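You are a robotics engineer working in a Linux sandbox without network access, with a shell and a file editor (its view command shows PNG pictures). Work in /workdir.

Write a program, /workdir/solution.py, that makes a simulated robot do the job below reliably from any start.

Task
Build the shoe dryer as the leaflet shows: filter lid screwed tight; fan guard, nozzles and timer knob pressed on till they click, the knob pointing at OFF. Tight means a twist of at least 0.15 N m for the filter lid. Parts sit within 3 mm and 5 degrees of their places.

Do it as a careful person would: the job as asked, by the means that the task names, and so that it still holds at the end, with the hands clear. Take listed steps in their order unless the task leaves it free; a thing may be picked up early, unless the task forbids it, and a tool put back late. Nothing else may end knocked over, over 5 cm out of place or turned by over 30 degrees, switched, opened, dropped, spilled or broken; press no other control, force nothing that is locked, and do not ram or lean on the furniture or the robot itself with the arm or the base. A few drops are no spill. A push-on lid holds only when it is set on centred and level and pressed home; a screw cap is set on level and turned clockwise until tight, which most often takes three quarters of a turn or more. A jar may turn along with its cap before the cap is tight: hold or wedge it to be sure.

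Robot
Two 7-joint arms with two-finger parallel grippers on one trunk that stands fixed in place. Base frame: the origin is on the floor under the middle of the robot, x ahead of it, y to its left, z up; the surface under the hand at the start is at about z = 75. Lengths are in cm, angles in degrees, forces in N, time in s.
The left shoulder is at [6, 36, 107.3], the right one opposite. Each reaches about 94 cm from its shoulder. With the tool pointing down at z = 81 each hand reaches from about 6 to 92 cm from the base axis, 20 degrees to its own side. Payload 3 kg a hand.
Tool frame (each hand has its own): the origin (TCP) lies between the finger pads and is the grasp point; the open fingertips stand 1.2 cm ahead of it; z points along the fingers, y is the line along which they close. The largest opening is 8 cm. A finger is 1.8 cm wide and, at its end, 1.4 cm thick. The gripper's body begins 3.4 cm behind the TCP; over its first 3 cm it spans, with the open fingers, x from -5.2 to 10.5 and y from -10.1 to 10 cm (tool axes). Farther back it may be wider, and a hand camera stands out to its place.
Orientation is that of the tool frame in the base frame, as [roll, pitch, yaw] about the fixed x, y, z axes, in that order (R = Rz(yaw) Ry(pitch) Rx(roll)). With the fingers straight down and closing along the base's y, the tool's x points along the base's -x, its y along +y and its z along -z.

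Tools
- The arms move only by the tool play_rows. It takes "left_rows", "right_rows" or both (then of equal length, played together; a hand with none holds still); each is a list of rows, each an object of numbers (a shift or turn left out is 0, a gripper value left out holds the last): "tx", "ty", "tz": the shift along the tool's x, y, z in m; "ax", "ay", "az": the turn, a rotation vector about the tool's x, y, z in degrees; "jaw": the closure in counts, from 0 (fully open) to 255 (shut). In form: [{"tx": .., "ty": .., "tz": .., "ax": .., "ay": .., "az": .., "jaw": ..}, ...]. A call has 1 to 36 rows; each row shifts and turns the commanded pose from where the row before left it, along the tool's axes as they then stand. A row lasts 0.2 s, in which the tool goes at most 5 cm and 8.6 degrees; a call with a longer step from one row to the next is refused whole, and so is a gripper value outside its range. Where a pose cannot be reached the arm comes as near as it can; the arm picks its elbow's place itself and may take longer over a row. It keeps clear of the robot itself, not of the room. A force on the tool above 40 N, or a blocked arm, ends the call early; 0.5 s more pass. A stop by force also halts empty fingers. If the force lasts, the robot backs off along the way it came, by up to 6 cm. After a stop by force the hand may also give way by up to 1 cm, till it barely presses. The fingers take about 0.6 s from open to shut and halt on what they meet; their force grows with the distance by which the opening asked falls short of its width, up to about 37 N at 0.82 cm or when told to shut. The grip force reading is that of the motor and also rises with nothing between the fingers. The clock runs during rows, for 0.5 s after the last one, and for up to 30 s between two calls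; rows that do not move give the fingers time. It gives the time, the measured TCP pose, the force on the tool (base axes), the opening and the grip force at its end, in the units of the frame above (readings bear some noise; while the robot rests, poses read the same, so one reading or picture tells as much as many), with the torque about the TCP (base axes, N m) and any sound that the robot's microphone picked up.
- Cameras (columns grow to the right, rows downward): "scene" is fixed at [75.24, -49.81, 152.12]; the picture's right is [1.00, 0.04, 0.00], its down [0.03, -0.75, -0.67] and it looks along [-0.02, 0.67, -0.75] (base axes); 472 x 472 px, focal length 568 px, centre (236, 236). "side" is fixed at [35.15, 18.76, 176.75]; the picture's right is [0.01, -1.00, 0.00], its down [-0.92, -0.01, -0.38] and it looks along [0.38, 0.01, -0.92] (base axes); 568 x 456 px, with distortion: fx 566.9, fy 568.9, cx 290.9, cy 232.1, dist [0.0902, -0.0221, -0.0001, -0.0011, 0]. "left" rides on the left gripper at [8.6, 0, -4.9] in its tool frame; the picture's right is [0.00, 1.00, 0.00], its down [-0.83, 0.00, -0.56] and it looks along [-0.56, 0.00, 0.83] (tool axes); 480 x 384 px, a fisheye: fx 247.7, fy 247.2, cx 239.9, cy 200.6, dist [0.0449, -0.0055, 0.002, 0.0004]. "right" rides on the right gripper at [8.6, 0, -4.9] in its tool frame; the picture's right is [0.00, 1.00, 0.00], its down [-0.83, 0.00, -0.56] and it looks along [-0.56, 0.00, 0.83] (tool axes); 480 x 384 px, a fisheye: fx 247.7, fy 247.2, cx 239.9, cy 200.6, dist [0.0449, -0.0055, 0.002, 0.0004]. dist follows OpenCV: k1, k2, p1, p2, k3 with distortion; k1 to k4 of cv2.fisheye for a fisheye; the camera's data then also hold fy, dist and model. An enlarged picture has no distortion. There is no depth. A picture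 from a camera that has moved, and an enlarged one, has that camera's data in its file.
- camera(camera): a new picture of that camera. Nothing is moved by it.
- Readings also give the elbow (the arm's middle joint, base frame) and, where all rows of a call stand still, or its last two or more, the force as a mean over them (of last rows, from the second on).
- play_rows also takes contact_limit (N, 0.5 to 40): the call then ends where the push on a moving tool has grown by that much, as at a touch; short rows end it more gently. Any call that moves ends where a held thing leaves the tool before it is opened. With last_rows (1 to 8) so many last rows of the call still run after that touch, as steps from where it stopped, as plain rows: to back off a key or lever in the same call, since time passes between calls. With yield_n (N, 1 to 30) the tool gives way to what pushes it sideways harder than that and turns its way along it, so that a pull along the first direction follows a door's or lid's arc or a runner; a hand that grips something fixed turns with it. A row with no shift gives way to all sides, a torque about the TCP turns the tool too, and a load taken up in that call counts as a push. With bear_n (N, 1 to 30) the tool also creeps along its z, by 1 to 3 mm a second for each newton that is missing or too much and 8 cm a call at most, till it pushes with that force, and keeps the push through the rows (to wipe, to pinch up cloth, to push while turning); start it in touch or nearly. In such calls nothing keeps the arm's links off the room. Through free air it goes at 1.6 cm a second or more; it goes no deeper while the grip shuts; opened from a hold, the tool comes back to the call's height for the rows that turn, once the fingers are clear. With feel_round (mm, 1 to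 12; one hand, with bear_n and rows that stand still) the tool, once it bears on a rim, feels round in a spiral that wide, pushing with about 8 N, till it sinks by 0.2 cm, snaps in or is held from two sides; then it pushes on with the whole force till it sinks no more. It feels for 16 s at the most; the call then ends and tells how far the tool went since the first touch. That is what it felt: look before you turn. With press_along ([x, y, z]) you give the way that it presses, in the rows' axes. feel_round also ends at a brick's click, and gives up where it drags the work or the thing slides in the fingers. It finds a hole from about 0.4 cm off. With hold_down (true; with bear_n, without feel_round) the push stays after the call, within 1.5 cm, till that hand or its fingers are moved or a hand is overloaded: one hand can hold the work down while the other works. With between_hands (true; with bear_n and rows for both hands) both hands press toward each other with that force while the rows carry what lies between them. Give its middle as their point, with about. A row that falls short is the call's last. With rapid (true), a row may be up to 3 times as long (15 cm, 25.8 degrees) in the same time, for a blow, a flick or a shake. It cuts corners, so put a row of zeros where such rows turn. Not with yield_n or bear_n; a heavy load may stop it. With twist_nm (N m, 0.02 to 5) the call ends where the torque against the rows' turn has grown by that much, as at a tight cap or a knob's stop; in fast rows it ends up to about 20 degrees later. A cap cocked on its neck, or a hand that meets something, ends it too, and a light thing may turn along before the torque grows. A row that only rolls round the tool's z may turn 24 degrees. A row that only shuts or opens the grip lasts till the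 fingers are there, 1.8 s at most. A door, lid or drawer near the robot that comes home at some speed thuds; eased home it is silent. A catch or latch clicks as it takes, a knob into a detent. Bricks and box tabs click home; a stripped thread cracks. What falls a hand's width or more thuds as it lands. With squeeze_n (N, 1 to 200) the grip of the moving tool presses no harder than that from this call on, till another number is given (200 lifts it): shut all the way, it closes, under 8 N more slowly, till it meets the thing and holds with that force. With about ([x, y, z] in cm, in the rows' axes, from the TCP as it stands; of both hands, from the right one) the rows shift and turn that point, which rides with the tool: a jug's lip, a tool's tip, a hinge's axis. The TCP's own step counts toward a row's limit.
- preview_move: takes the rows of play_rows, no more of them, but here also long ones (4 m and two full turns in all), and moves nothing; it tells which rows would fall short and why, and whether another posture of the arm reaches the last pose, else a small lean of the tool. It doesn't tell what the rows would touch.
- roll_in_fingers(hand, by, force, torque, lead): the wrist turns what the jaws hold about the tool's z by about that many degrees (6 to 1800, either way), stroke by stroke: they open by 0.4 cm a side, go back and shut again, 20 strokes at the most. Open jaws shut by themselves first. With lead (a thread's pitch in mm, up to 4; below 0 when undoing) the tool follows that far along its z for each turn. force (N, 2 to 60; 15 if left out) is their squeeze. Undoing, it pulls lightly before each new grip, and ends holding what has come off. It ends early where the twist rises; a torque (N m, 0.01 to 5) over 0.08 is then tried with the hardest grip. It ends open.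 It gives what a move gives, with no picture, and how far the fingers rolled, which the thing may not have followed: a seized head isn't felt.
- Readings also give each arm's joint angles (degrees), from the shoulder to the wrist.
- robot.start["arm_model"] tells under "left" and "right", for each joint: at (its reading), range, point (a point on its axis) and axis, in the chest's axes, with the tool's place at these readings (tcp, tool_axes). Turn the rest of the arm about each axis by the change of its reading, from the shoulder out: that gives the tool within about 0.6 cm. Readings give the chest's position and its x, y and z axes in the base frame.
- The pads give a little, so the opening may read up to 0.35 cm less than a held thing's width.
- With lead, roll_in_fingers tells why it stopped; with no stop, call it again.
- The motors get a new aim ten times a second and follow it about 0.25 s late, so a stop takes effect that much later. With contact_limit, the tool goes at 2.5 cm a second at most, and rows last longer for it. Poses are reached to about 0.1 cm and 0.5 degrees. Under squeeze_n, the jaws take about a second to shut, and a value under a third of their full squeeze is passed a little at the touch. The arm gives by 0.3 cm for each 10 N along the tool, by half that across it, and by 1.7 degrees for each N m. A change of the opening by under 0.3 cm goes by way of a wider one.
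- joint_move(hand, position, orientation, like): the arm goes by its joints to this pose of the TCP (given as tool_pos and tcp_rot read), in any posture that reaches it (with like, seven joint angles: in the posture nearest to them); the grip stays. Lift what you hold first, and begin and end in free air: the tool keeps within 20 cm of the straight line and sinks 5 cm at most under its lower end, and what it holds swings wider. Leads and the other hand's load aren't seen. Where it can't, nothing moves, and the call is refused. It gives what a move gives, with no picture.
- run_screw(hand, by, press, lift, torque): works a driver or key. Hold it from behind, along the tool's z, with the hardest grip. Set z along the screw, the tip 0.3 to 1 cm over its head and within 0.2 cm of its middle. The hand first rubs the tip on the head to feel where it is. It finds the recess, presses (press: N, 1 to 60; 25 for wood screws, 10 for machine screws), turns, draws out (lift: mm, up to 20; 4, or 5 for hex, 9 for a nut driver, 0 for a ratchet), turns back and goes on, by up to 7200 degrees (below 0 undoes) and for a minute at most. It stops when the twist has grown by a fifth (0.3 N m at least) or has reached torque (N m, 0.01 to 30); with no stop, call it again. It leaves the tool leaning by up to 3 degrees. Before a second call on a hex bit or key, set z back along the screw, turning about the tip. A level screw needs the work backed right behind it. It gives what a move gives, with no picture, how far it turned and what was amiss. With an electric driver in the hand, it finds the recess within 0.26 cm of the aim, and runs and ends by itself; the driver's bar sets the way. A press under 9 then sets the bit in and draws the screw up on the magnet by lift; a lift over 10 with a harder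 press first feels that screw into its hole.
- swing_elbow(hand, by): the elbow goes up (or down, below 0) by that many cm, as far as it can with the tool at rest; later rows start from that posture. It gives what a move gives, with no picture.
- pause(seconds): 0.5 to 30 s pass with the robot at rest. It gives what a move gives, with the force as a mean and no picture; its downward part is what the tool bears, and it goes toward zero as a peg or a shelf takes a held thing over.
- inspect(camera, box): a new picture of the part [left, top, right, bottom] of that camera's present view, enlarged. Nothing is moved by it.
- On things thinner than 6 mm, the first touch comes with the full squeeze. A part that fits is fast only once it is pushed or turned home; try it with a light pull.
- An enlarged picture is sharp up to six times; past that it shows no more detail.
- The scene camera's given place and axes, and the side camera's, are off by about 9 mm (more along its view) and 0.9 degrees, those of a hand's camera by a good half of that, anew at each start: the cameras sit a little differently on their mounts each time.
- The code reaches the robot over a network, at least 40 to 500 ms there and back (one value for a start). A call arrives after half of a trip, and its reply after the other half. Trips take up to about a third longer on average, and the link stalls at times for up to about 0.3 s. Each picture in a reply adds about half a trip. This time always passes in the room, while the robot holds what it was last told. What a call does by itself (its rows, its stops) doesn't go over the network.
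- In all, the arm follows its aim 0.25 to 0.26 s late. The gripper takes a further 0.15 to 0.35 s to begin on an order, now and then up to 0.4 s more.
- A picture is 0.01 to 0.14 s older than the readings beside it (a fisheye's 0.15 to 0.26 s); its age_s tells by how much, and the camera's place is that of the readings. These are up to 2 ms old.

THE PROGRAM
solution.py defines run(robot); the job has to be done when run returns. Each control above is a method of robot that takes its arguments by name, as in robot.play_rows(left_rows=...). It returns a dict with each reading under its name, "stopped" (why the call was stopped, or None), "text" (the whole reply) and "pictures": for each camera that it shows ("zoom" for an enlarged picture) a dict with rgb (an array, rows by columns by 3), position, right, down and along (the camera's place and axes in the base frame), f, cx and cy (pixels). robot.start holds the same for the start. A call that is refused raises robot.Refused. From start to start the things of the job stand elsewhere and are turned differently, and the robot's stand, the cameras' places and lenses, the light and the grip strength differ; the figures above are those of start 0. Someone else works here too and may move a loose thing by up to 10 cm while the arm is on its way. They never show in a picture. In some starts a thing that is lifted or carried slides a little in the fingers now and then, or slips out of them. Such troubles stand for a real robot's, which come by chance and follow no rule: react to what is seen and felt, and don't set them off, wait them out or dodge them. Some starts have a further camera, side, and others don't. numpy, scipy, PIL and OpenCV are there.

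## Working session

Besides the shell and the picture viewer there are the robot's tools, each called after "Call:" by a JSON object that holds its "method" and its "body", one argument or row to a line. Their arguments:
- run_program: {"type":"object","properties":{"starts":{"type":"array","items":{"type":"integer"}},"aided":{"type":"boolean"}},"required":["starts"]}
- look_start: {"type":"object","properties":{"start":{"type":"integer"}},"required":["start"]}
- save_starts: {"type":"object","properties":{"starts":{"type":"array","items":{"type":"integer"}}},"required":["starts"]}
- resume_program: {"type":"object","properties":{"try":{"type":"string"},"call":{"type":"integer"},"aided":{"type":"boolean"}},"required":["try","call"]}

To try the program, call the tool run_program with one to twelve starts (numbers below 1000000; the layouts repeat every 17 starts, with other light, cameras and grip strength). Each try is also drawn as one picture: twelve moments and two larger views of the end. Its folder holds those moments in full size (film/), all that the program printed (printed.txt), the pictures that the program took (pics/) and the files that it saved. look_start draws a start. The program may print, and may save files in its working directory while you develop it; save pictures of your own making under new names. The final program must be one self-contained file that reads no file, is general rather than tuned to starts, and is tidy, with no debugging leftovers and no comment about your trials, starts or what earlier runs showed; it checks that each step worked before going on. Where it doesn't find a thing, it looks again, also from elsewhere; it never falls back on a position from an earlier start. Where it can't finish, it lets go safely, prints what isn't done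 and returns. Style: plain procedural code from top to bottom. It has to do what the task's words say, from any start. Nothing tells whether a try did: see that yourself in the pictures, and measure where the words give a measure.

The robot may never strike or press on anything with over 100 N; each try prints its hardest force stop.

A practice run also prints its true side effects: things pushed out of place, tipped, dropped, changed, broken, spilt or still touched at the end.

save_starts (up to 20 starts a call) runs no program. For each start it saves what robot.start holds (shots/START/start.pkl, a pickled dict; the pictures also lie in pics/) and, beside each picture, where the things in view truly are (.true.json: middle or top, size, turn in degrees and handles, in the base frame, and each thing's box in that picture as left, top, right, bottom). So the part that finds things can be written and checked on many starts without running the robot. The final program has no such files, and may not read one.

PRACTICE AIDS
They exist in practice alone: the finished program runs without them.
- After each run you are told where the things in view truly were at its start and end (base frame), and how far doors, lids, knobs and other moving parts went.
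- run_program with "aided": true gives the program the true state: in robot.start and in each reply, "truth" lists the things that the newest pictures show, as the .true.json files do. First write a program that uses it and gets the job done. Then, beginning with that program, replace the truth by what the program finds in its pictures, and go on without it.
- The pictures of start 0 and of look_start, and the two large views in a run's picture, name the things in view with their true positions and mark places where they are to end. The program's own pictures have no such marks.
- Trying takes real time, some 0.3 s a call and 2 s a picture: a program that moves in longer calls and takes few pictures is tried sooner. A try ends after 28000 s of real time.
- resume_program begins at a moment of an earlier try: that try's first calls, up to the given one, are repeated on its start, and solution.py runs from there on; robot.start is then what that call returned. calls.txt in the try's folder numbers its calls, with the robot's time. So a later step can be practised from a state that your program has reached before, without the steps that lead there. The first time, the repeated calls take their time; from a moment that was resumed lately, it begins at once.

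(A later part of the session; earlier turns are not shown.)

View /workdir/tmp/m.png

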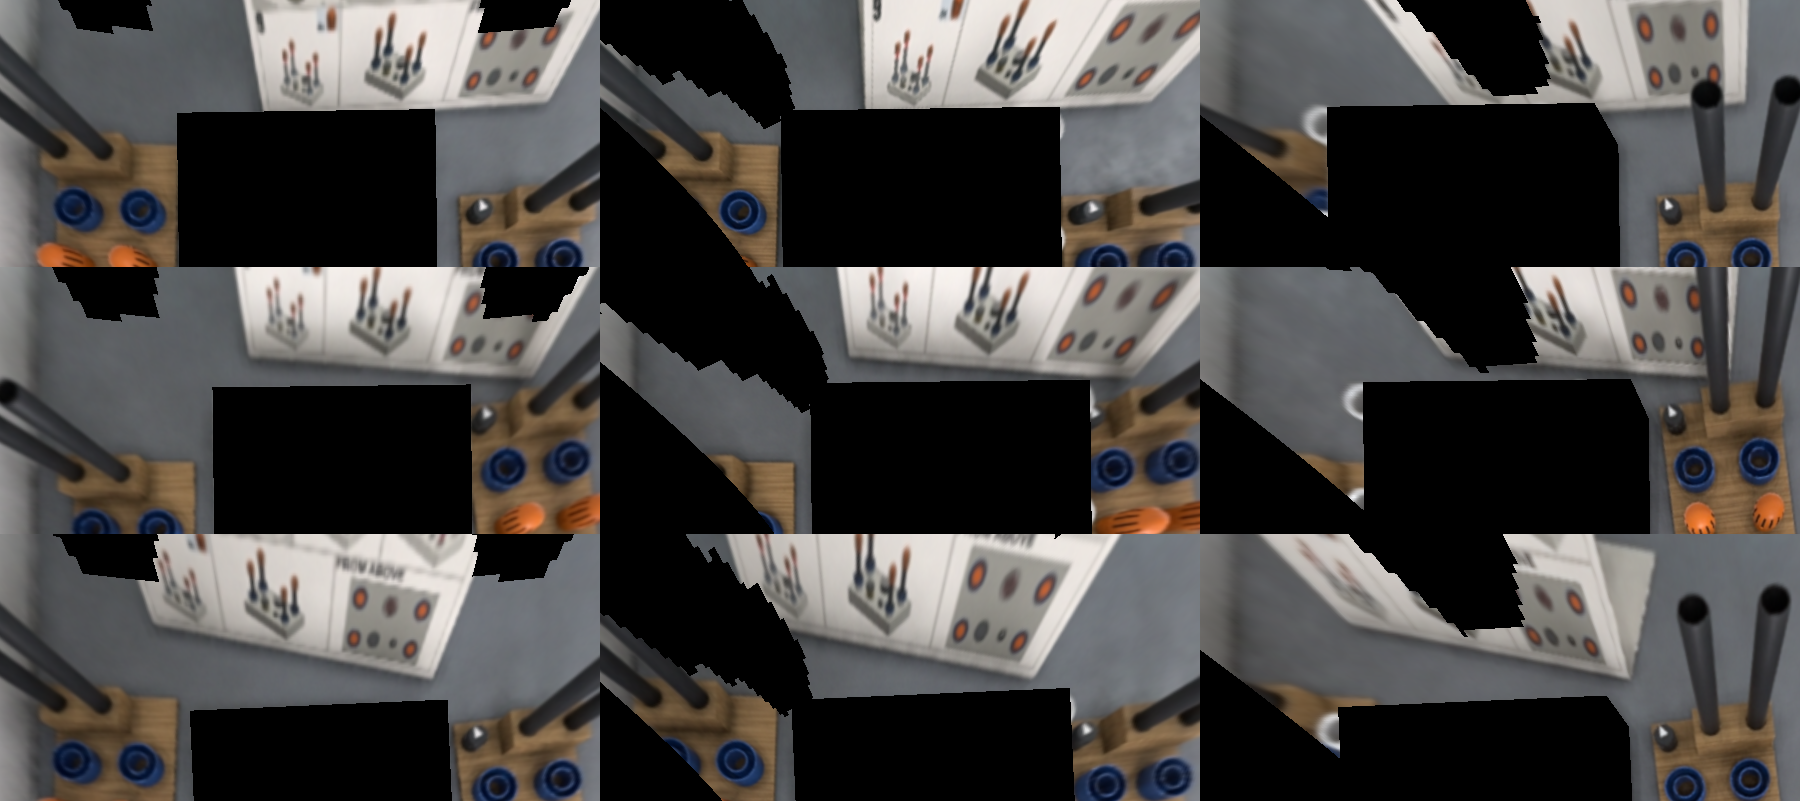

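```bash
cd /workdir && wc -l src/*.py && cat src/a_const.py && cat build.py dev.py
```

```text
  103 src/a_const.py
  301 src/b_vision.py
  253 src/c_plan.py
  122 src/d_move.py
  133 src/e_find.py
  138 src/f_job.py
 1050 total
"""Builds the shoe dryer with two arms and their hand cameras.

Lengths are in cm, angles in degrees, forces in N. Every part is a round body that is known by
its outline. Its pose is its foot (the middle of its underside) and its axis.
"""
from types import SimpleNamespace as Record

import cv2
import numpy as np
from scipy.spatial.transform import Rotation

# ---------------------------------------------------------------- the things

UP = np.array([0.0, 0.0, 1.0])
TABLE, TRAY, DECK = 75.0, 75.5, 80.6
BASE_HALF = np.array([10.5, 16.5])
LEAFLET_HALF, LEAFLET_LEAN = 21.0, 28.0

# Places on the base's deck: towards its back (where OFF is), towards its left.
FAN, STUD, TIMER = (5.2, 0.0), (-5.0, 4.0), (-5.0, -4.5)
SOCKETS = [(5.8, -12.2), (5.8, 12.2), (-5.8, -12.2), (-5.8, 12.2)]

# Outlines as (radius, height) from the bottom up.
SHAPES = {name: np.array(shape) for name, shape in {
    "wheel": [(2.2, 0), (2.2, 0.15), (0.78, 1.4)],
    "guard": [(2.9, 0), (2.87, 2.8)],
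    "filter": [(2.17, 0), (2.17, 3.0)],
    "lid": [(2.37, 0), (2.37, 1.3), (2.25, 1.5)],
    "knob": [(1.5, 0), (1.5, 1.85)],
    "tube": [(1.2, 0), (1.3, 0.15), (1.3, 14.85), (1.2, 15.0)],
    "collar": [(2.8, 0), (2.8, 1.65)],
    "nozzle": [(1.74, 0), (1.74, 1.35), (1.93, 2.2), (1.94, 3.6), (1.62, 4.6), (0.95, 5.2), (0.2, 5.38)],
    "well": [(2.5, 0), (2.5, 0.55)],
    "disc": [(2.48, 0), (2.48, 0.29)],
    "socket": [(1.41, 2.45), (1.32, 2.32)],
}.items()}

# Circles on a part's top as (radius, +1 where the inside is the brighter, else -1).
RINGS = {"wheel": [(0.33, -1), (0.78, 1)], "guard": [(2.6, -1)], "tube": [(1.1, -1)],
         "collar": [(1.38, -1), (1.58, 1), (2.6, -1)]}

# How each part goes on: the height of its foot over the deck when seated, how far above that it
# first meets its mate, the push that seats it, whether it clicks, and where the pads may hold it.
JOINS = {kind: Record(seat=seat, entry=entry, push=push, clicks=clicks, grips=grips)
         for kind, seat, entry, push, clicks, grips in [
             ("wheel", 0.7, 1.9, 5, False, [1.15]), ("guard", 0.0, 2.6, 16, True, [1.8, 2.3]),
             ("filter", 0.3, 4.1, 6, False, [2.0]), ("lid", 3.67, 0.8, 4, False, [1.15]),
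             ("knob", 0.2, 1.4, 22, True, [1.2, 1.6, 2.0]), ("tube", 0.0, 2.45, 12, False, [13.0]),
             ("collar", 2.45, 12.55, 4, False, [1.15, 1.5]), ("nozzle", 13.7, 1.3, 28, True, [2.9])]}

STEPS = [("wheel", FAN), ("guard", FAN), ("filter", STUD), ("lid", STUD), ("knob", TIMER)]
STEPS += [(kind, place) for kind in ("tube", "collar", "nozzle") for place in SOCKETS]

SIDES = {"left": 1, "right": -1}

S = Record()  # what the program knows during a run


class Mishap(Exception):
    """A step did not go as it should."""


# ---------------------------------------------------------------- geometry

def unit(v):
    return v / (np.linalg.norm(v, axis=-1, keepdims=True) + 1e-12)


def dot(a, b):
    return (a * b).sum(-1)


def turn(vector):
    """Rotation matrix of a rotation vector in degrees."""
    return Rotation.from_rotvec(vector, degrees=True).as_matrix()


def angle_between(a, b):
    return np.degrees(np.arccos(np.clip(dot(unit(a), unit(b)), -1, 1)))


def on_deck(place, height=0.0):
    return np.r_[S.base[:2], DECK + height] + turn(S.base[2] * UP) @ np.r_[place, 0.0]


def width_of(kind):
    return 2 * SHAPES[kind][:, 0].max()


def height_of(kind):
    return SHAPES[kind][-1, 1]


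def hand_boxes(opening, travel=0.0):
    """The gripper as boxes (low corner, high corner) in the tool frame: body, wrist, plug, camera
    and fingers, the last with the room they need to close by `travel`."""
    boxes = [((-1.9, -10.1, -9.0), (1.9, 10.1, -3.4)), ((-2.9, -8.9, -14.0), (2.9, 8.9, -9.0)),
             ((-5.2, -1.7, -8.8), (-2.9, 1.7, -4.9)), ((8.0, -1.3, -7.4), (10.5, 1.3, -4.3))]
    for half, inner, outer, back, front in ((0.9, 0, 1.5, -0.6, 1.2), (0.9, 0.4, 2.0, -1.5, -0.6),
                                            (1.05, 0.9, 2.6, -3.4, -1.5)):
        inner, outer = inner + (opening - travel) / 2, outer + opening / 2
        boxes += [((-half, inner, back), (half, outer, front)), ((-half, -outer, back), (half, -inner, front))]
    return np.array(boxes)
import glob,sys
src=''.join(open(f).read() for f in sorted(glob.glob('/workdir/src/[a-z]_*.py')))
open('/workdir/sol_lib.py','w').write(src)
if 'dev' in sys.argv: open('/workdir/solution.py','w').write(src+open('/workdir/dev.py').read())
if 'final' in sys.argv: open('/workdir/solution.py','w').write(src)


# ================================================================ development only
import pickle as _pk, traceback as _tb
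np.set_printoptions(precision=2, suppress=True, linewidth=200)
_L = open('log.txt', 'w'); _D = []; _T = Record(truth=[], n=0)
_NM = {'fan wheel':'wheel','fan guard':'guard','air filter':'filter','air tube':'tube','drip collar':'collar','nozzle':'nozzle'}
def _log(*a):
    print(f"{S.reply['clock']:6.1f} #{_T.n}", *a, file=_L, flush=True)
def _true(kind, foot, axis):
    mid = foot + height_of(kind) / 2 * axis
    c = [t for t in _T.truth if _NM.get(t['name']) == kind]
    if not c: return ''
    t = min(c, key=lambda t: np.linalg.norm(mid - t['centre']))
    return f"est-true {mid - t['centre']} tilt est {angle_between(axis, UP):.1f} true {t['tilt']}"
class _Robot:
    def __init__(s, r): s.r = r; s.start = r.start; s.Refused = r.Refused
    def __getattr__(s, name):
        def f(**k):
            r = getattr(s.r, name)(**k); _T.n += 1
            if r.get('pictures'):
                _T.truth = r.get('truth', []); _T.raw = list(r['pictures'].values())[0]
            if name not in ('camera', 'inspect', 'pause', 'preview_move'):
                h = k.get('hand') or ('left' if 'left_rows' in k else 'right')
                o = {a: b for a, b in k.items() if not a.endswith('_rows') and a not in ('press_along', 'hand')}
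                ex = [l for l in r['text'].split('\n') if not l.startswith(('stop', 'clock', 'left', 'right', 'chest'))]
                rows = k.get(h + '_rows', [])
                if o or r['stopped'] or ex or (len(rows) == 1 and 'jaw' in rows[0]):
                    _log('   ', name[:4], h[0], len(rows), o, np.array(r[h + '_tool_pos']), np.array(r[h + '_tcp_rot']), 'F', np.array(r[h + '_contact_force']), 'open', r[h + '_opening'], (r['stopped'] or '')[:110], ex or '')
            return r
        return f
def _wrap(name, after=None, before=None):
    f = globals()[name]
    def g(*a, **k):
        if before: before(*a, **k)
        out = f(*a, **k)
        if after: after(out, *a, **k)
        return out
    globals()[name] = g
def _keep(pic, *a, **k):
    raw = dict(_T.raw); raw['rgb'] = cv2.imencode('.png', raw['rgb'])[1]
    _D.append(_pk.dumps(dict(n=_T.n, raw=raw, hand=pic.hand, tool=pic.tool, opening=opening_of(pic.hand), truth=_T.truth,
                   S={k: v for k, v in vars(S).items() if k not in ('robot', 'reply')})))
_wrap('look', _keep); _wrap('look_closely', _keep)
_wrap('plan_transfer', lambda p, *a, **k: _log('PLAN', p.pick.part.kind, p.pick.hand, 'at', p.pick.part.foot, 'spin %.0f' % lean_and_spin(p.pick.axes)[1], 'tilt', p.pick.grip[0], 'roll %.0f' % np.degrees(np.arcsin(p.pick.axes[2, 1])), 'open %.1f' % p.pick.opening, 'cost %.1f/%.1f' % (p.pick.cost, p.cost), 'to', p.goal.place, p.goal.foot))
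_wrap('find_parts', lambda o, pics: _log('FOUND', 'base', S.base, 'leaflet', S.leaflet, 'wall', S.wall, [f"{p.kind[:2]} {p.foot[0]:.1f} {p.foot[1]:.1f} {p.foot[2]:.1f}" + ('' if p.axis[2] > .9 else str(p.axis)) for p in S.parts if p.place is None]))
_wrap('fit', lambda o, pics, kind, foot, axis, *a, **k: len(pics) == 1 and _log('  fit', kind, 'held' if S.held and S.held.part.kind == kind else '', o[0], 'moved', o[0] - foot, 'turned %.1f' % angle_between(axis, o[1]), 'share %.2f' % o[2], _true(kind, *o[:2])))
_wrap('fit_base', lambda o, *a, **k: _log('  base', S.base, 'share %.2f' % o))
_wrap('find_arrow', lambda o, *a: _log('  arrow %.1f' % (np.degrees(np.arctan2(o[0][1], o[0][0])) - S.base[2]), 'match %.2f' % o[1]))
_wrap('place_option', lambda o, hand, part, hold, goal, near=None: near is not None and _log('  place', o.position, 'spin %.0f' % lean_and_spin(o.axes)[1], 'cost %.1f' % o.cost, 'goal', goal.foot))
_wrap('travel', lambda o, hand, p, R, *a: _log('  travelled', hand, p, 'err', tool(hand)[0] - p, '%.1f' % np.degrees(Rotation.from_matrix(R.T @ tool(hand)[1]).magnitude()), np.array(S.reply[hand + '_joint angles']).round()))
_wrap('let_go', before=lambda hand, *a: _log('  let go', held_pose(hand)[0], 'clicked', S.clicked))
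_Mishap = Mishap
class Mishap(_Mishap):
    def __init__(s, m): super().__init__(m); _log('MISHAP', m)
_run = run
def run(robot):
    try: _run(_Robot(robot))
    except Exception: _tb.print_exc(); _tb.print_exc(file=_L)
    finally:
        _pk.dump(_D, open('data.pkl', 'wb')); _log('END'); _L.close()
```

```bash
cd /workdir && cat src/b_vision.py
```

```text
# ---------------------------------------------------------------- pictures

def camera_frame(pic):
    """Place and axes of a picture's camera, with the mounting error taken out."""
    mount = S.mount[pic.hand]
    return pic.position + pic.axes @ mount[:3], pic.axes @ turn(mount[3:])


def lens(pic, theta):
    t = theta * theta
    return 1 + t * (pic.dist[0] + t * (pic.dist[1] + t * (pic.dist[2] + t * pic.dist[3])))


def project(pic, points):
    eye, axes = camera_frame(pic)
    local = (points - eye) @ axes
    side = np.hypot(local[..., 0], local[..., 1]) + 1e-9
    theta = np.arctan2(side, local[..., 2])
    bent = np.tan(np.minimum(theta, 1.5)) if pic.dist is None else theta * lens(pic, theta)
    return pic.centre + pic.focal * local[..., :2] * (bent / side)[..., None]


def rays(pic, pixels):
    flat = (pixels - pic.centre) / pic.focal
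    bent = np.linalg.norm(flat, axis=-1, keepdims=True) + 1e-9
    theta = np.arctan(bent)
    if pic.dist is not None:
        for _ in range(6):
            theta = bent / lens(pic, theta)
    return np.concatenate([flat / bent * np.sin(theta), np.cos(theta)], -1) @ camera_frame(pic)[1].T


def distance_to_box(origin, directions, low, high):
    """How far rays go till they meet a box; 1000 where they miss it."""
    with np.errstate(divide="ignore", invalid="ignore"):
        a, b = (low - origin) / directions, (high - origin) / directions
    entry = np.minimum(a, b).max(-1).clip(0)
    return np.where(entry < np.maximum(a, b).min(-1), entry, 1000)


def develop(raw, hand, tool, opening):
    """A picture in which the deck's white is 1. A fourth layer tells how far the gripper lets one see."""
    pic = Record(hand=hand, tool=tool, position=np.array(raw["position"], float),
                 axes=np.c_[raw["right"], raw["down"], raw["along"]], centre=np.array([raw["cx"], raw["cy"]]),
                 focal=np.array([raw["f"], raw.get("fy", raw["f"])]), dist=raw.get("dist"))
    rows, columns = raw["rgb"].shape[:2]
    pixels = np.stack(np.meshgrid(np.arange(1.5, columns, 3), np.arange(1.5, rows, 3)), -1)
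    origin, directions = (camera_frame(pic)[0] - tool[0]) @ tool[1], rays(pic, pixels) @ tool[1]
    sight = np.where(angle_between(directions, pic.axes[:, 2] @ tool[1]) < 62, 1000.0, 0.0)
    for low, high in np.delete(hand_boxes(opening), 3, 0):
        sight = np.minimum(sight, distance_to_box(origin, directions, low - 0.08, high + 0.08))
    pic.layers = np.dstack([cv2.GaussianBlur(raw["rgb"].astype(np.float32), (0, 0), 0.6),
                            cv2.resize(sight, (columns, rows), interpolation=cv2.INTER_NEAREST)]).astype(np.float32)
    pic.layers[..., :3] /= S.white[hand]
    if S.base is not None:
        balance(pic)
    return pic


def balance(pic):
    """Takes the camera's white from the deck, if the picture shows enough of it."""
    deck = colours(pic, np.array([on_deck((u, v)) for u in range(-8, 9, 2) for v in range(-14, 15, 2)]))
    deck = deck[np.isfinite(deck[:, 0])]
    if len(deck) > 40:
        white = np.percentile(deck, 70, axis=0).astype(np.float32)
        pic.layers[..., :3] /= white
        S.white[pic.hand] = S.white[pic.hand] * white


def colours(pic, points):
    """Colours that the picture shows at these points in space; NaN where it does not show them."""
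    pixels = project(pic, points).reshape(-1, 2).astype(np.float32) - 0.5
    grid = np.resize(pixels, (len(pixels) // 500 + 1, 500, 2))
    seen = cv2.remap(pic.layers, grid, None, cv2.INTER_LINEAR, borderValue=(np.nan,) * 4)
    seen = seen.reshape(-1, 4)[:len(pixels)].reshape(points.shape[:-1] + (4,))
    in_sight = np.linalg.norm(points - camera_frame(pic)[0], axis=-1) < seen[..., 3]
    return np.where(in_sight[..., None], seen[..., :3], np.nan)


def ramp(value, zero, one):
    return np.clip((value - zero) / (one - zero), 0, 1)


def likeness(kind, rgb):
    """How well colours suit a kind of thing, from 0 to 1."""
    red, green, blue = np.moveaxis(np.log(rgb + 0.04), -1, 0)
    warm, yellow, light = red - green, green - blue, rgb.mean(-1)
    plain = ramp(np.hypot(warm, yellow), 0.38, 0.22)
    if kind == "wheel":
        return ramp(warm - yellow, 0.2, 0.5)
    if kind == "nozzle":
        return ramp(warm, 0.32, 0.52) * ramp(yellow, 0.1, 0.35)
    if kind == "collar":
        return ramp(-warm - yellow, 0.2, 0.5)
    if kind == "lid":
        return 0.8 * plain * ramp(light, 0.2, 0.35) * ramp(light, 1.0, 0.72)
    if kind == "socket":
        return ramp(light, 1.1, 0.2)
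    dark = plain * (0.7 * ramp(light, 0.55, 0.25) + 0.25 * ramp(light, 1.0, 0.5))
    return np.maximum(dark, ramp(yellow - 2 * abs(warm), 0.05, 0.3)) if kind == "filter" else dark


# ---------------------------------------------------------------- outlines

def outline(shape, feet, axes, eye, spacing):
    """Points on the silhouettes of round bodies, their outward normals and which body each is of."""
    radius, level = shape.T
    height = dot(eye - feet, axes)[:, None]
    flat = eye - feet - height * axes
    away = np.linalg.norm(flat, axis=1, keepdims=True) + 1e-6
    slope = np.diff(radius) / np.diff(level)
    grazing = (radius[:-1] + slope * (height - level[:-1])) / away
    limits = np.c_[np.where(height < level[0], -2, 2), grazing, np.where(height > level[-1], -2, 2)]
    samples = []
    for i, (r, z) in enumerate(shape):
        phi = np.linspace(0, 2 * np.pi, int(2 * np.pi * r / spacing), endpoint=False)
        body, k = np.nonzero((np.cos(phi) > limits[:, [i]]) != (np.cos(phi) > limits[:, [i + 1]]))
        samples.append(np.c_[body, phi[k], np.tile([r, z, 0, 1, 0], (len(k), 1))])
        if i < len(slope):
            body = np.nonzero(abs(grazing[:, i]) < 1)[0]
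            for rise in np.arange(spacing / 2, level[i + 1] - z, spacing):
                side = np.tile([r + slope[i] * rise, z + rise, slope[i], 0, 1], (len(body), 1))
                samples += [np.c_[body, sign * np.arccos(grazing[body, i]), side] for sign in (1, -1)]
    body, phi, r, z, outward, around, upward = np.vstack(samples).T[:, :, None]
    body = body[:, 0].astype(int)
    axis, front = axes[body], (flat / away)[body]
    radial = np.cos(phi) * front + np.sin(phi) * np.cross(axis, front)
    points = feet[body] + r * radial + z * axis
    normals = unit(np.cross(points - eye, outward * radial + around * np.cross(axis, radial) + upward * axis))
    return points, normals * np.sign(dot(normals, points - feet[body] - level.mean() * axis))[:, None], body


def find_edges(pic, kind, foot, axis, reach):
    """Points on a body's silhouette and rings, their normals, how far along these the picture has
    its edge, and a weight for each."""
    eye, height = camera_frame(pic)[0], height_of(kind)
    rings = RINGS.get(kind, []) if angle_between(eye - foot - height * axis, axis) < 78 else []
    shapes = [(SHAPES[kind], 0)] + [(np.array([(r, height - 0.001), (r, height)]), sign) for r, sign in rings]
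    lines = [outline(shape, foot[None], axis[None], eye, 0.2) for shape, _ in shapes]
    points, normals = (np.concatenate([line[i] for line in lines]) for i in (0, 1))
    signs = np.concatenate([np.full(len(line[0]), shape[1]) for line, shape in zip(lines, shapes)])[:, None]
    pixel = np.linalg.norm(points - eye, axis=1) / min(pic.focal[0], 600)
    step = np.median(pixel) / 2
    offsets = np.arange(-int(reach / step) - 9, int(reach / step) + 6) * step
    rgb = colours(pic, points[:, None] + offsets[:, None] * normals[:, None])
    seen = np.isfinite(rgb).all((1, 2))
    points, normals, signs, pixel, rgb = points[seen], normals[seen], signs[seen], pixel[seen], rgb[seen]
    fall = (rgb[:, 4:-6] + rgb[:, 5:-5] - rgb[:, 9:-1] - rgb[:, 8:-2]) / 2
    change = np.linalg.norm(fall, axis=2)
    before, here, after = change[:, :-2], change[:, 1:-1], change[:, 2:]
    like = likeness(kind, rgb)
    inside = np.maximum(like[:, :-12], like[:, 4:-8])
    suits = np.where(signs, inside * (fall[:, 1:-1].sum(2) * signs > 0), inside * (1 - like[:, 12:]))
    shifts = offsets[8:-4] - step / 2
    merit = (here >= before) * (here > after) * ramp(here, 0.015, 0.2) * suits * (1 - 0.3 * (shifts / (reach + step)) ** 2)
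    best = np.arange(len(points)), merit.argmax(1)
    between = (before - after)[best] / (2 * (before + after - 2 * here)[best] - 1e-9)
    shift = shifts[best[1]] + step * np.clip(between, -1, 1)
    return points, normals, shift, ramp(merit[best], 0.01, 0.25) / (0.5 * pixel + 0.03)


def robust_solve(rows, values, weights, prior_rows, prior_values, scale):
    """Weighted least squares with priors, in which values that are off by over `scale` count less."""
    step = np.zeros(rows.shape[1])
    for widen in (4, 2, 1, 1):
        w = weights / (1 + ((rows @ step - values) / (scale * widen)) ** 2)
        step = np.linalg.lstsq(np.vstack([rows * w[:, None], prior_rows]), np.r_[values * w, prior_values], None)[0]
    return step


def fit(pics, kind, foot, axis, spread, lean, pivot=0.0, reach=0.5):
    """Fits a part's pose to pictures. `spread` (three rows) and `lean` (two rows) are the ways in
    which it may be off and turned about the height `pivot`, each as long as the doubt about it. Gives
    the foot, the axis and the share of the visible outline that lies on an edge."""
    middle, first_axis, state = foot + pivot * axis, axis, np.zeros(5)
    for width in (reach, reach * 0.6, 0.2, 0.15, 0.12):
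        edges = [find_edges(pic, kind, foot, axis, width) for pic in pics]
        points, normals, shift, weights = (np.concatenate(column) for column in zip(*edges))
        if len(points) < 12:
            return foot, axis, 0.0
        rows = np.c_[normals @ spread.T, np.cross(points - foot - pivot * axis, normals) @ np.radians(lean).T]
        step = robust_solve(rows, shift, weights, np.eye(5), -state, width / 3)
        state += step
        axis = turn(state[3:] @ lean) @ first_axis
        foot = middle + state[:3] @ spread - pivot * axis
    return foot, axis, np.mean((abs(shift - rows @ step) < 0.1) & (weights > 1))


def hidden_by_base(pic, points):
    if S.base is None:
        return np.zeros(points.shape[:-1], bool)
    eye, yaw = camera_frame(pic)[0], turn(S.base[2] * UP)
    corner = np.r_[BASE_HALF, 0.0]
    local = (points - on_deck((0, 0))) @ yaw, (eye - points) @ yaw
    return (distance_to_box(*local, -corner - (DECK - TABLE) * UP, corner) < 1) & (points[..., 2] < DECK)


def rate(pics, kind, feet, axes):
    """How well the pictures bear out each of these poses of a part, from 0 to 1."""
    total, count = np.zeros(len(feet)), np.full(len(feet), 4.0)
    for pic in pics:
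        points, normals, body = outline(SHAPES[kind], feet, axes, camera_frame(pic)[0], 0.8)
        core, inner, outer = (colours(pic, points + way * normals) for way in (-0.7, -0.25, 0.25))
        value = (likeness(kind, inner) + likeness(kind, core)) / 2 * (1 - 0.5 * likeness(kind, outer))
        value *= ramp(np.linalg.norm(inner - outer, axis=1), 0.02, 0.14)
        seen = np.isfinite(value) & ~hidden_by_base(pic, points)
        total += np.bincount(body[seen], value[seen], len(feet))
        count += np.bincount(body[seen], minlength=len(feet))
    return total / count


def search(pics, kind, feet, axes, limit=8):
    """The best separate poses among these, as (rating, foot, axis)."""
    radius, height = width_of(kind) / 2, height_of(kind)
    side = unit(np.cross(axes, [0.6, 0.8, 0.0]))
    probes = np.stack([feet + height * 0.7 * axes + 0.7 * radius * way
                       for way in (side, -side, np.cross(axes, side), -np.cross(axes, side))])
    like = np.array([likeness(kind, colours(pic, probes)) for pic in pics])
    keep = np.nansum(like, (0, 1)) > 0.45 * np.isfinite(like).sum((0, 1)) + 0.5
    feet, axes, found = feet[keep], axes[keep], []
    rating = np.concatenate([[]] + [rate(pics, kind, feet[i:i + 3000], axes[i:i + 3000])
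                                    for i in range(0, len(feet), 3000)])
    middles = feet + height / 2 * axes
    while len(found) < limit and len(rating) and rating.max() > 0.15:
        best = rating.argmax()
        found.append((rating[best], feet[best], axes[best]))
        rating[np.linalg.norm(middles - middles[best], axis=1) < radius + 1] = 0
    return found


# ---------------------------------------------------------------- the base and its surroundings

def match_flat(pics, level, pattern, middle, span, yaws):
    """Best place (x, y, yaw) and correlation of a brightness pattern that lies flat at a height."""
    cell, best = 0.3, (None, -1.0)
    size = np.array(pattern.shape) // 2 + (np.array(span) / cell).astype(int)
    grid = np.stack(np.meshgrid(*[np.arange(-n, n + 1) * cell for n in size], [0.0], indexing="ij"), -1)[:, :, 0]
    for yaw in yaws:
        points = np.r_[middle, level] + grid @ turn(yaw * UP).T
        views = np.array([np.where(hidden_by_base(pic, points), np.nan, colours(pic, points).min(-1)) for pic in pics])
        light = (np.nansum(views, 0) + 0.005) / (np.isfinite(views).sum(0) + 0.01)
        score = cv2.matchTemplate(light.astype(np.float32), pattern.astype(np.float32), cv2.TM_CCOEFF_NORMED)
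        at = np.unravel_index(score.argmax(), score.shape)
        if score[at] > best[1]:
            best = np.r_[points[tuple(at + np.array(pattern.shape) // 2)][:2], yaw], score[at]
    return best


def pattern_grid(half_x, half_y):
    return np.meshgrid(*[np.arange(-int(h / 0.3), int(h / 0.3) + 1) * 0.3 for h in (half_x, half_y)], indexing="ij")


def match_base(pic):
    u, v = pattern_grid(*(BASE_HALF + 2))
    pattern = np.where((abs(u) < BASE_HALF[0]) & (abs(v) < BASE_HALF[1]), 1.0, 0.4)
    for place in (FAN, STUD):
        pattern[np.hypot(u - place[0], v - place[1]) < 2.5] = 0.0
    return match_flat([pic], DECK, pattern, (70, 22), (20, 20), np.arange(-44, 45, 2))


def match_wall(pics):
    """The wall on the left shows as a light face beyond the dark gap at the table's edge."""
    u, v = pattern_grid(12, 4)
    return match_flat(pics, TABLE, np.interp(v, [-1.2, -0.6, 1.4], [0.45, 0.25, 0.8]), (62, 70), (0, 14), [0])


def match_leaflet(pics):
    u, v = pattern_grid(2.5, LEAFLET_HALF + 4)
    return match_flat(pics, TABLE, (u > 0) * (abs(v) < LEAFLET_HALF) * 1.0, (93, 22), (12, 16), np.arange(-18, 19, 2))


def deck_marks():
    return [("well", FAN, 0.0), ("disc", STUD, 0.0)] + [("socket", place, 0.0) for place in SOCKETS]


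def fit_base(pics, reaches, calibrate):
    """Fits the base's place to the marks on its deck and, if asked, the cameras' mounts with it.
    Gives the share of the marks' outlines that lie on an edge."""
    prior = 1 / np.r_[3, 3, 10, np.tile([0.5] * 3 + [0.6] * 3, 2) * (1 if calibrate else 1e-6)]
    for reach in reaches:
        blocks = []
        for pic in pics:
            eye, axes = camera_frame(pic)
            for kind, place, height in deck_marks():
                foot = on_deck(place, height)
                if kind == "socket" and (reach > 0.5 or angle_between(eye - foot, UP) > 55):
                    continue
                points, normals, shift, weights = find_edges(pic, kind, foot, UP, reach)
                rows = np.zeros((len(points), 15))
                rows[:, :3] = np.c_[normals[:, :2], np.radians(np.cross(points - on_deck((0, 0)), normals)[:, 2])]
                first = 3 if pic.hand == "left" else 9
                rows[:, first:first + 6] = -np.c_[normals @ axes, np.radians(np.cross(points - eye, normals) @ axes)]
                blocks.append((rows, shift, weights))
        rows, shift, weights = (np.concatenate(block) for block in zip(*blocks))
        known = np.r_[0, 0, 0, S.mount["left"], S.mount["right"]] * calibrate
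        step = robust_solve(rows, shift, weights, np.diag(prior), -known * prior, reach / 3)
        S.base = S.base + step[:3]
        S.mount = {"left": S.mount["left"] + step[3:9], "right": S.mount["right"] + step[9:]}
    return np.mean((abs(shift - rows @ step) < 0.06) & (weights > 1)) if len(shift) > 30 else 0.0
```

```bash
cd /workdir && cat src/c_plan.py
```

```text
# ---------------------------------------------------------------- room for the arm

TOOL_DOWN = np.diag([-1.0, 1.0, -1.0])
PAD = np.array([0.0, 0.0, 0.3])
HOVER = 7.0
DETOUR = 3.0  # the cost of setting a part down on the way, as against that of awkward poses


def tool_axes(lean, spin):
    """Tool orientations: spun about the vertical, then leant by a horizontal rotation vector."""
    return turn(lean) @ turn(np.multiply.outer(spin, UP)) @ TOOL_DOWN


def lean_and_spin(axes):
    back = -axes[..., 2]
    lean = unit(np.cross(UP, back)) * angle_between(UP, back)[..., None]
    upright = turn(-lean) @ axes
    return lean, np.degrees(np.arctan2(-upright[..., 1, 0], -upright[..., 0, 0]))


def tilted(spin, tilt):
    """The tool spun about the vertical and tilted towards its camera's side."""
    return turn(np.multiply.outer(spin, UP)) @ turn(np.multiply.outer(tilt, [0, -1, 0])) @ TOOL_DOWN


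def arm_posture(hand, positions, axes):
    """Balls (middles, radii) round the wrist and forearm, and the cost of each pose for the joints."""
    side, finger = SIDES[hand], axes[..., 2]
    flange = positions - 20.7 * finger
    forearm = flange - S.shoulder[hand]
    for _ in range(4):
        offset = unit(forearm - dot(forearm, finger)[:, None] * finger)
        wrist = flange - 8.8 * offset
        reach = np.linalg.norm(wrist - S.shoulder[hand], axis=1, keepdims=True)
        line = (wrist - S.shoulder[hand]) / reach
        droop = np.arccos(np.clip((reach ** 2 + 39.3 ** 2 - 32.7 ** 2) / (2 * reach * 39.3), -1, 1)) + 0.21
        forearm = line * np.cos(droop) + unit(line * line[:, 2:] - UP) * np.sin(droop)
    bulge = side * np.cross(finger, offset)
    twist = angle_between(bulge, side * np.cross(forearm, UP))
    roll = side * np.degrees(np.arctan2(-dot(offset, axes[..., 1]), -dot(offset, axes[..., 0])))
    roll = (roll + 225) % 360 - 225
    cost = (ramp(reach[:, 0], 67, 71) ** 2 + ramp(twist, 30, 70) + ramp(angle_between(forearm, finger), 30, 10)
            + 0.5 * ramp(abs(roll), 20, 200))
    possible = (reach[:, 0] < 70.8) & (twist < 70) & (angle_between(forearm, finger) > 10) & (roll > -195) & (roll < 107)
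    middles = [wrist, wrist + 8 * bulge, wrist + 8 * bulge - 8 * forearm, wrist + 6 * bulge - 15 * forearm,
               wrist + bulge - 23 * forearm, wrist + 4.4 * offset, flange, flange + 4 * finger, flange + 8 * finger]
    return np.stack(middles, 1), np.array([6.6, 6.2, 5.8, 6.0, 7.5, 6.0, 5.2, 4.9, 4.8]), np.where(possible, cost, np.inf)


def hand_points(opening, travel=0.0):
    """Points on the gripper's boxes, each with its margin, which is 0 on the fingers."""
    points = []
    for i, (low, high) in enumerate(hand_boxes(opening, travel)):
        ticks = [np.linspace(a, b, int(np.ceil((b - a) / (1.0 if i > 3 else 1.9))) + 1) for a, b in zip(low, high)]
        grid = np.stack(np.meshgrid(*ticks), -1).reshape(-1, 3)
        grid = grid[((grid == low) | (grid == high)).sum(1) + (grid[:, 2] == high[2]) >= 2 + (grid[:, 2] == low[2])]
        points.append(np.c_[grid, np.full(len(grid), 0.0 if i > 3 else 0.2)])
    return np.vstack(points)


def load_points(kind, hold):
    """Points on a held part in the tool frame, each with its margin."""
    side = unit(np.cross(hold.axis, [0, 1, 0]))
    rim = turn(np.outer(np.arange(0, 360, 45), hold.axis)) @ side * width_of(kind) / 2
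    points = np.vstack([hold.foot + rim + level * hold.axis for level in np.arange(0, height_of(kind), 1.5)])
    return np.c_[points, np.full(len(points), 0.3)]


def block(middle, top, radius=0.0, half=(0.0, 0.0), yaw=0.0, lean=0.0):
    """An obstacle: a box with rounded corners that reaches from the floor up to `top`."""
    return [middle[0], middle[1], top, radius, half[0], half[1], np.radians(yaw), np.tan(np.radians(lean))]


def part_block(part):
    radius, height = width_of(part.kind) / 2, height_of(part.kind)
    middle, level = part.foot + height / 2 * part.axis, np.hypot(*part.axis[:2])
    top = middle[2] + abs(part.axis[2]) * height / 2 + level * radius
    if level < 0.5:
        return block(middle, top, radius + level * height / 2)
    return block(middle, top, 0, (height / 2, radius), np.degrees(np.arctan2(part.axis[1], part.axis[0])))


def obstacles(parts):
    """These parts and, after them, all that stays in its place."""
    leaflet = S.leaflet[:2] + turn(S.leaflet[2] * UP)[:2, 0] * 14.5
    blocks = [block((70, 20), TABLE, 0, (99, 99)), block((70, S.wall + 50), 300, 0, (99, 50)),
              block(leaflet, 104, 0, (15, LEAFLET_HALF + 2), S.leaflet[2], LEAFLET_LEAN)]
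    if S.base is not None:
        blocks += [block(S.base, DECK, 0.5, BASE_HALF - 0.5, S.base[2]), block(on_deck(STUD), DECK + 4.4, 0.6),
                   block(on_deck(FAN), DECK + 2.6, 0.6), block(on_deck(TIMER), DECK + 1.5, 0.6)]
        blocks += [block(on_deck(place), DECK + 2.45, 2.0) for place in SOCKETS]
    return np.array([part_block(part) for part in parts] + blocks + S.fixtures)


def others(part):
    return [other for other in S.parts if other is not part]


def gaps(points, margins, blocks):
    """For each row of points, its least distance from each obstacle, as far as that is under 15."""
    least = np.full((len(points), len(blocks)), 15.0)
    x, y, z = np.moveaxis(points, -1, 0).astype(np.float32)
    lowest = z.min(0, initial=300) - margins
    for i, (bx, by, top, radius, half_x, half_y, yaw, lean) in enumerate(blocks.astype(np.float32)):
        near = lowest < top + 3
        dx, dy, above = x[:, near] - bx, y[:, near] - by, z[:, near] - top
        u = abs(dx * np.cos(yaw) + dy * np.sin(yaw) - lean * (z[:, near] - TABLE)) - half_x
        v = abs(dy * np.cos(yaw) - dx * np.sin(yaw)) - half_y
        aside = np.sqrt(u.clip(0) ** 2 + v.clip(0) ** 2) + np.maximum(u, v).clip(None, 0) - radius
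        gap = np.sqrt(aside.clip(0) ** 2 + above.clip(0) ** 2) + np.maximum(aside, above).clip(None, 0)
        least[:, i] = (gap - margins[near]).min(1, initial=15)
    return least


def pose_costs(hand, positions, axes, points, blocks, support=-np.inf):
    """Cost of each tool pose for the joints, and the room that it leaves to each obstacle. The
    fingers may come close to what is no higher than `support`."""
    balls, radii, cost = arm_posture(hand, positions, axes)
    room, ok = np.full((len(cost), len(blocks)), -9.0), np.isfinite(cost)
    world = positions[ok, None] + points[:, :3] @ axes[ok].transpose(0, 2, 1)
    tips = points[:, 3] == 0
    finger_room = gaps(world[:, tips], points[tips, 3], blocks) + 9 * (blocks[:, 2] < support + 0.7)
    room[ok] = np.minimum.reduce([gaps(balls[ok], radii, blocks), gaps(world[:, ~tips], points[~tips, 3], blocks), finger_room])
    return cost, room


def work_costs(hand, positions, axes, points, parts, support, rise, movable):
    """Cost of tool poses at which a part is taken or set down, coming from `rise` above, and for
    each the number of a loose part that has to be moved first, else -1."""
    cost, room = pose_costs(hand, positions, axes, points, obstacles(parts), support)
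    cost = np.maximum(cost, arm_posture(hand, positions + rise * UP, axes)[2])
    loose = np.r_[[movable and part.place is None for part in parts], np.zeros(room.shape[1] - len(parts))] > 0
    in_way = loose & (room < 0.3)
    left = np.where(in_way, 9, room).min(1)
    cost = np.where(left > 0.15, cost + 3 * ramp(left, 1.2, 0.15) ** 2 + DETOUR * in_way.sum(1), np.inf)
    return cost, np.where(in_way.any(1), np.where(in_way, room, 9).argmin(1), -1)


# ---------------------------------------------------------------- planning a transfer

def open_width(kind):
    return min(width_of(kind) + 1.3, 8.0)


def pick_options(hand, part, shift, rolls):
    """Ways to take a part, cheapest first. The hand stands `shift` off its middle, so that one finger
    draws it in, and is tilted about the closing line and rolled about the line across that."""
    kind, standing = part.kind, abs(part.axis[2]) > 0.9
    spins = np.arange(-180, 180, 6) if standing else np.degrees(np.arctan2(part.axis[1], part.axis[0])) + [0, 180]
    grid = np.meshgrid(spins, np.arange(-48, 49, 6), rolls, JOINS[kind].grips)
    spin, tilt, roll, grip = (values.ravel() for values in grid)
    axes = tilted(spin, tilt) @ turn(np.outer(roll, [1, 0, 0]))
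    opening, (rise_x, rise_y, rise_z) = min(open_width(kind) + 2 * abs(shift), 8.0), abs(axes[:, 2].T)
    pads = part.foot + grip[:, None] * part.axis + shift * axes[:, :, 1] * [1, 1, 0]
    pads[:, 2] = np.maximum(pads[:, 2], part.level + 0.2 + 0.9 * (rise_x + rise_z) + (opening / 2 + 1.4) * rise_y)
    overlap = part_block(part)[2] - pads[:, 2] + 0.9 / rise_z - width_of(kind) / 2 * rise_y
    positions, points = pads - axes @ PAD, hand_points(opening, opening - width_of(kind))
    parts = [other for other in others(part) if not threaded(part, other)]
    cost, blocker = work_costs(hand, positions, axes, points, parts, part.level, HOVER, True)
    cost += (tilt / 35) ** 2 + abs(roll) / 10 + abs(shift) / 2 + ramp(overlap, 1.3, 0.6) + np.where(overlap < 0.6, np.inf, 0)
    return [Record(cost=cost[i], hand=hand, part=part, position=positions[i], axes=axes[i], opening=opening,
                   blocker=parts[blocker[i]] if blocker[i] >= 0 else None, grip=(tilt[i], grip[i], 0 if standing else spin[i]))
            for i in np.argsort(cost) if np.isfinite(cost[i])]


def threaded(part, other):
    """Whether two parts share their upright axis."""
    return np.linalg.norm((part.foot - other.foot)[:2]) < 0.8 and min(part.axis[2], other.axis[2]) > 0.9


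def hold_of(part, position, axes):
    """A part's pose in the frame of a tool that has closed on it there."""
    axis, across = part.axis @ axes, np.array([1, 0, 1])
    middle = (part.foot - position) @ axes + JOINS[part.kind].grips[0] * axis
    axis = unit(axis * across)
    return Record(foot=middle * across - JOINS[part.kind].grips[0] * axis, axis=axis, arrow=part.arrow @ axes)


def place_option(hand, part, hold, goal, near=None):
    """The cheapest way to bring a held part upright to a goal; turning away from the axes `near` costs more."""
    leaning = TOOL_DOWN @ hold.axis
    axes = turn(unit(np.cross(leaning, UP) + [0, 1e-9, 0]) * angle_between(leaning, UP)) @ TOOL_DOWN
    spins = np.arange(-180, 180, 6)
    if goal.arrow is not None:
        arrow = axes @ hold.arrow
        spins = np.degrees([np.arctan2(goal.arrow[1], goal.arrow[0]) - np.arctan2(arrow[1], arrow[0])])
    axes = turn(np.outer(spins, UP)) @ axes
    positions = goal.foot - axes @ hold.foot
    points = hand_points(open_width(part.kind), open_width(part.kind) - width_of(part.kind))
    parts = [other for other in others(part) if not threaded(goal, other)]
    cost = work_costs(hand, positions, axes, points, parts, goal.foot[2], goal.rise, False)[0]
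    if goal.place is not None and part.kind == "lid" and angle_between(leaning, UP) > 3:
        cost += np.inf
    if near is not None:
        cost += Rotation.from_matrix(axes @ near.T).magnitude() * 3
    best = cost.argmin()
    return Record(cost=cost[best], position=positions[best], axes=axes[best])


def goal_for(kind, place):
    """Where a part is let go of. A collar slides down the rest of its tube by itself."""
    join = JOINS[kind]
    entry = 3.0 if kind == "collar" else join.entry
    mouth = on_deck(place, join.seat + join.entry)
    for tube in S.parts:
        if tube.kind == "tube" and tube.place == place:
            mouth = tube.foot + height_of("tube") * tube.axis
    return Record(place=place, foot=mouth - entry * UP, axis=UP, entry=entry, rise=entry + 3.5,
                  arrow=turn(S.base[2] * UP)[:, 0] if kind == "knob" else None)


def free_spots(part):
    """Goals on the bare table in front of the base, the roomiest first."""
    feet = np.array([(x, y, TABLE) for x in range(45, 60, 3) for y in range(-12, 43, 3)])
    blocks = obstacles(others(part))
    room = gaps(feet[:, None], np.zeros(1), blocks[blocks[:, 2] > TABLE]).min(1)
    order = np.argsort(np.linalg.norm(feet - part.foot, axis=1) / 20 - np.minimum(room, 13))
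    return [Record(place=None, foot=feet[i], axis=UP, entry=0.3, rise=4.0, arrow=None) for i in order[:15:5] if room[i] > 4]


def best_transfer(picks, goal, limit):
    """The cheapest of these picks that also brings its part to the goal, if it costs less than `limit`."""
    best, placings = None, {}
    for i, pick in enumerate(picks):
        if pick.cost >= limit:
            break
        key = (pick.hand, id(pick.part), pick.grip if goal.arrow is None else i)
        if key not in placings:
            placings[key] = place_option(pick.hand, pick.part, hold_of(pick.part, pick.position, pick.axes), goal)
        total = pick.cost + placings[key].cost
        if total < limit:
            best, limit = Record(pick=pick, goal=goal, cost=total), total
    return best


def plan_transfer(parts, goal, depth=0):
    """The next transfer towards getting one of these parts to the goal: straight there, to a spot
    where it can be gripped anew, or of another part out of the way. Without a goal, to a spot."""
    picks = [pick for part in parts for hand in SIDES for pick in pick_options(hand, part, 0, [0])]
    if min([pick.cost for pick in picks], default=99) > DETOUR and parts[0].kind == "knob":
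        picks += [pick for hand in SIDES for shift in (-1.8, 0, 1.8)
                  for pick in pick_options(hand, parts[0], shift, [-10, -5, 0, 5, 10])]
    picks.sort(key=lambda pick: pick.cost)
    if not picks:
        raise Mishap(f"no way to reach the {parts[0].kind}")
    plan = goal and best_transfer(picks[:400], goal, picks[0].cost + DETOUR + 1.5)
    for spot in free_spots(picks[0].part):
        plan = plan or best_transfer(picks, spot, 99)
    if plan is None or depth > 2:
        raise Mishap(f"no room for the {parts[0].kind}")
    return plan if plan.pick.blocker is None else plan_transfer([plan.pick.blocker], None, depth + 1)
```

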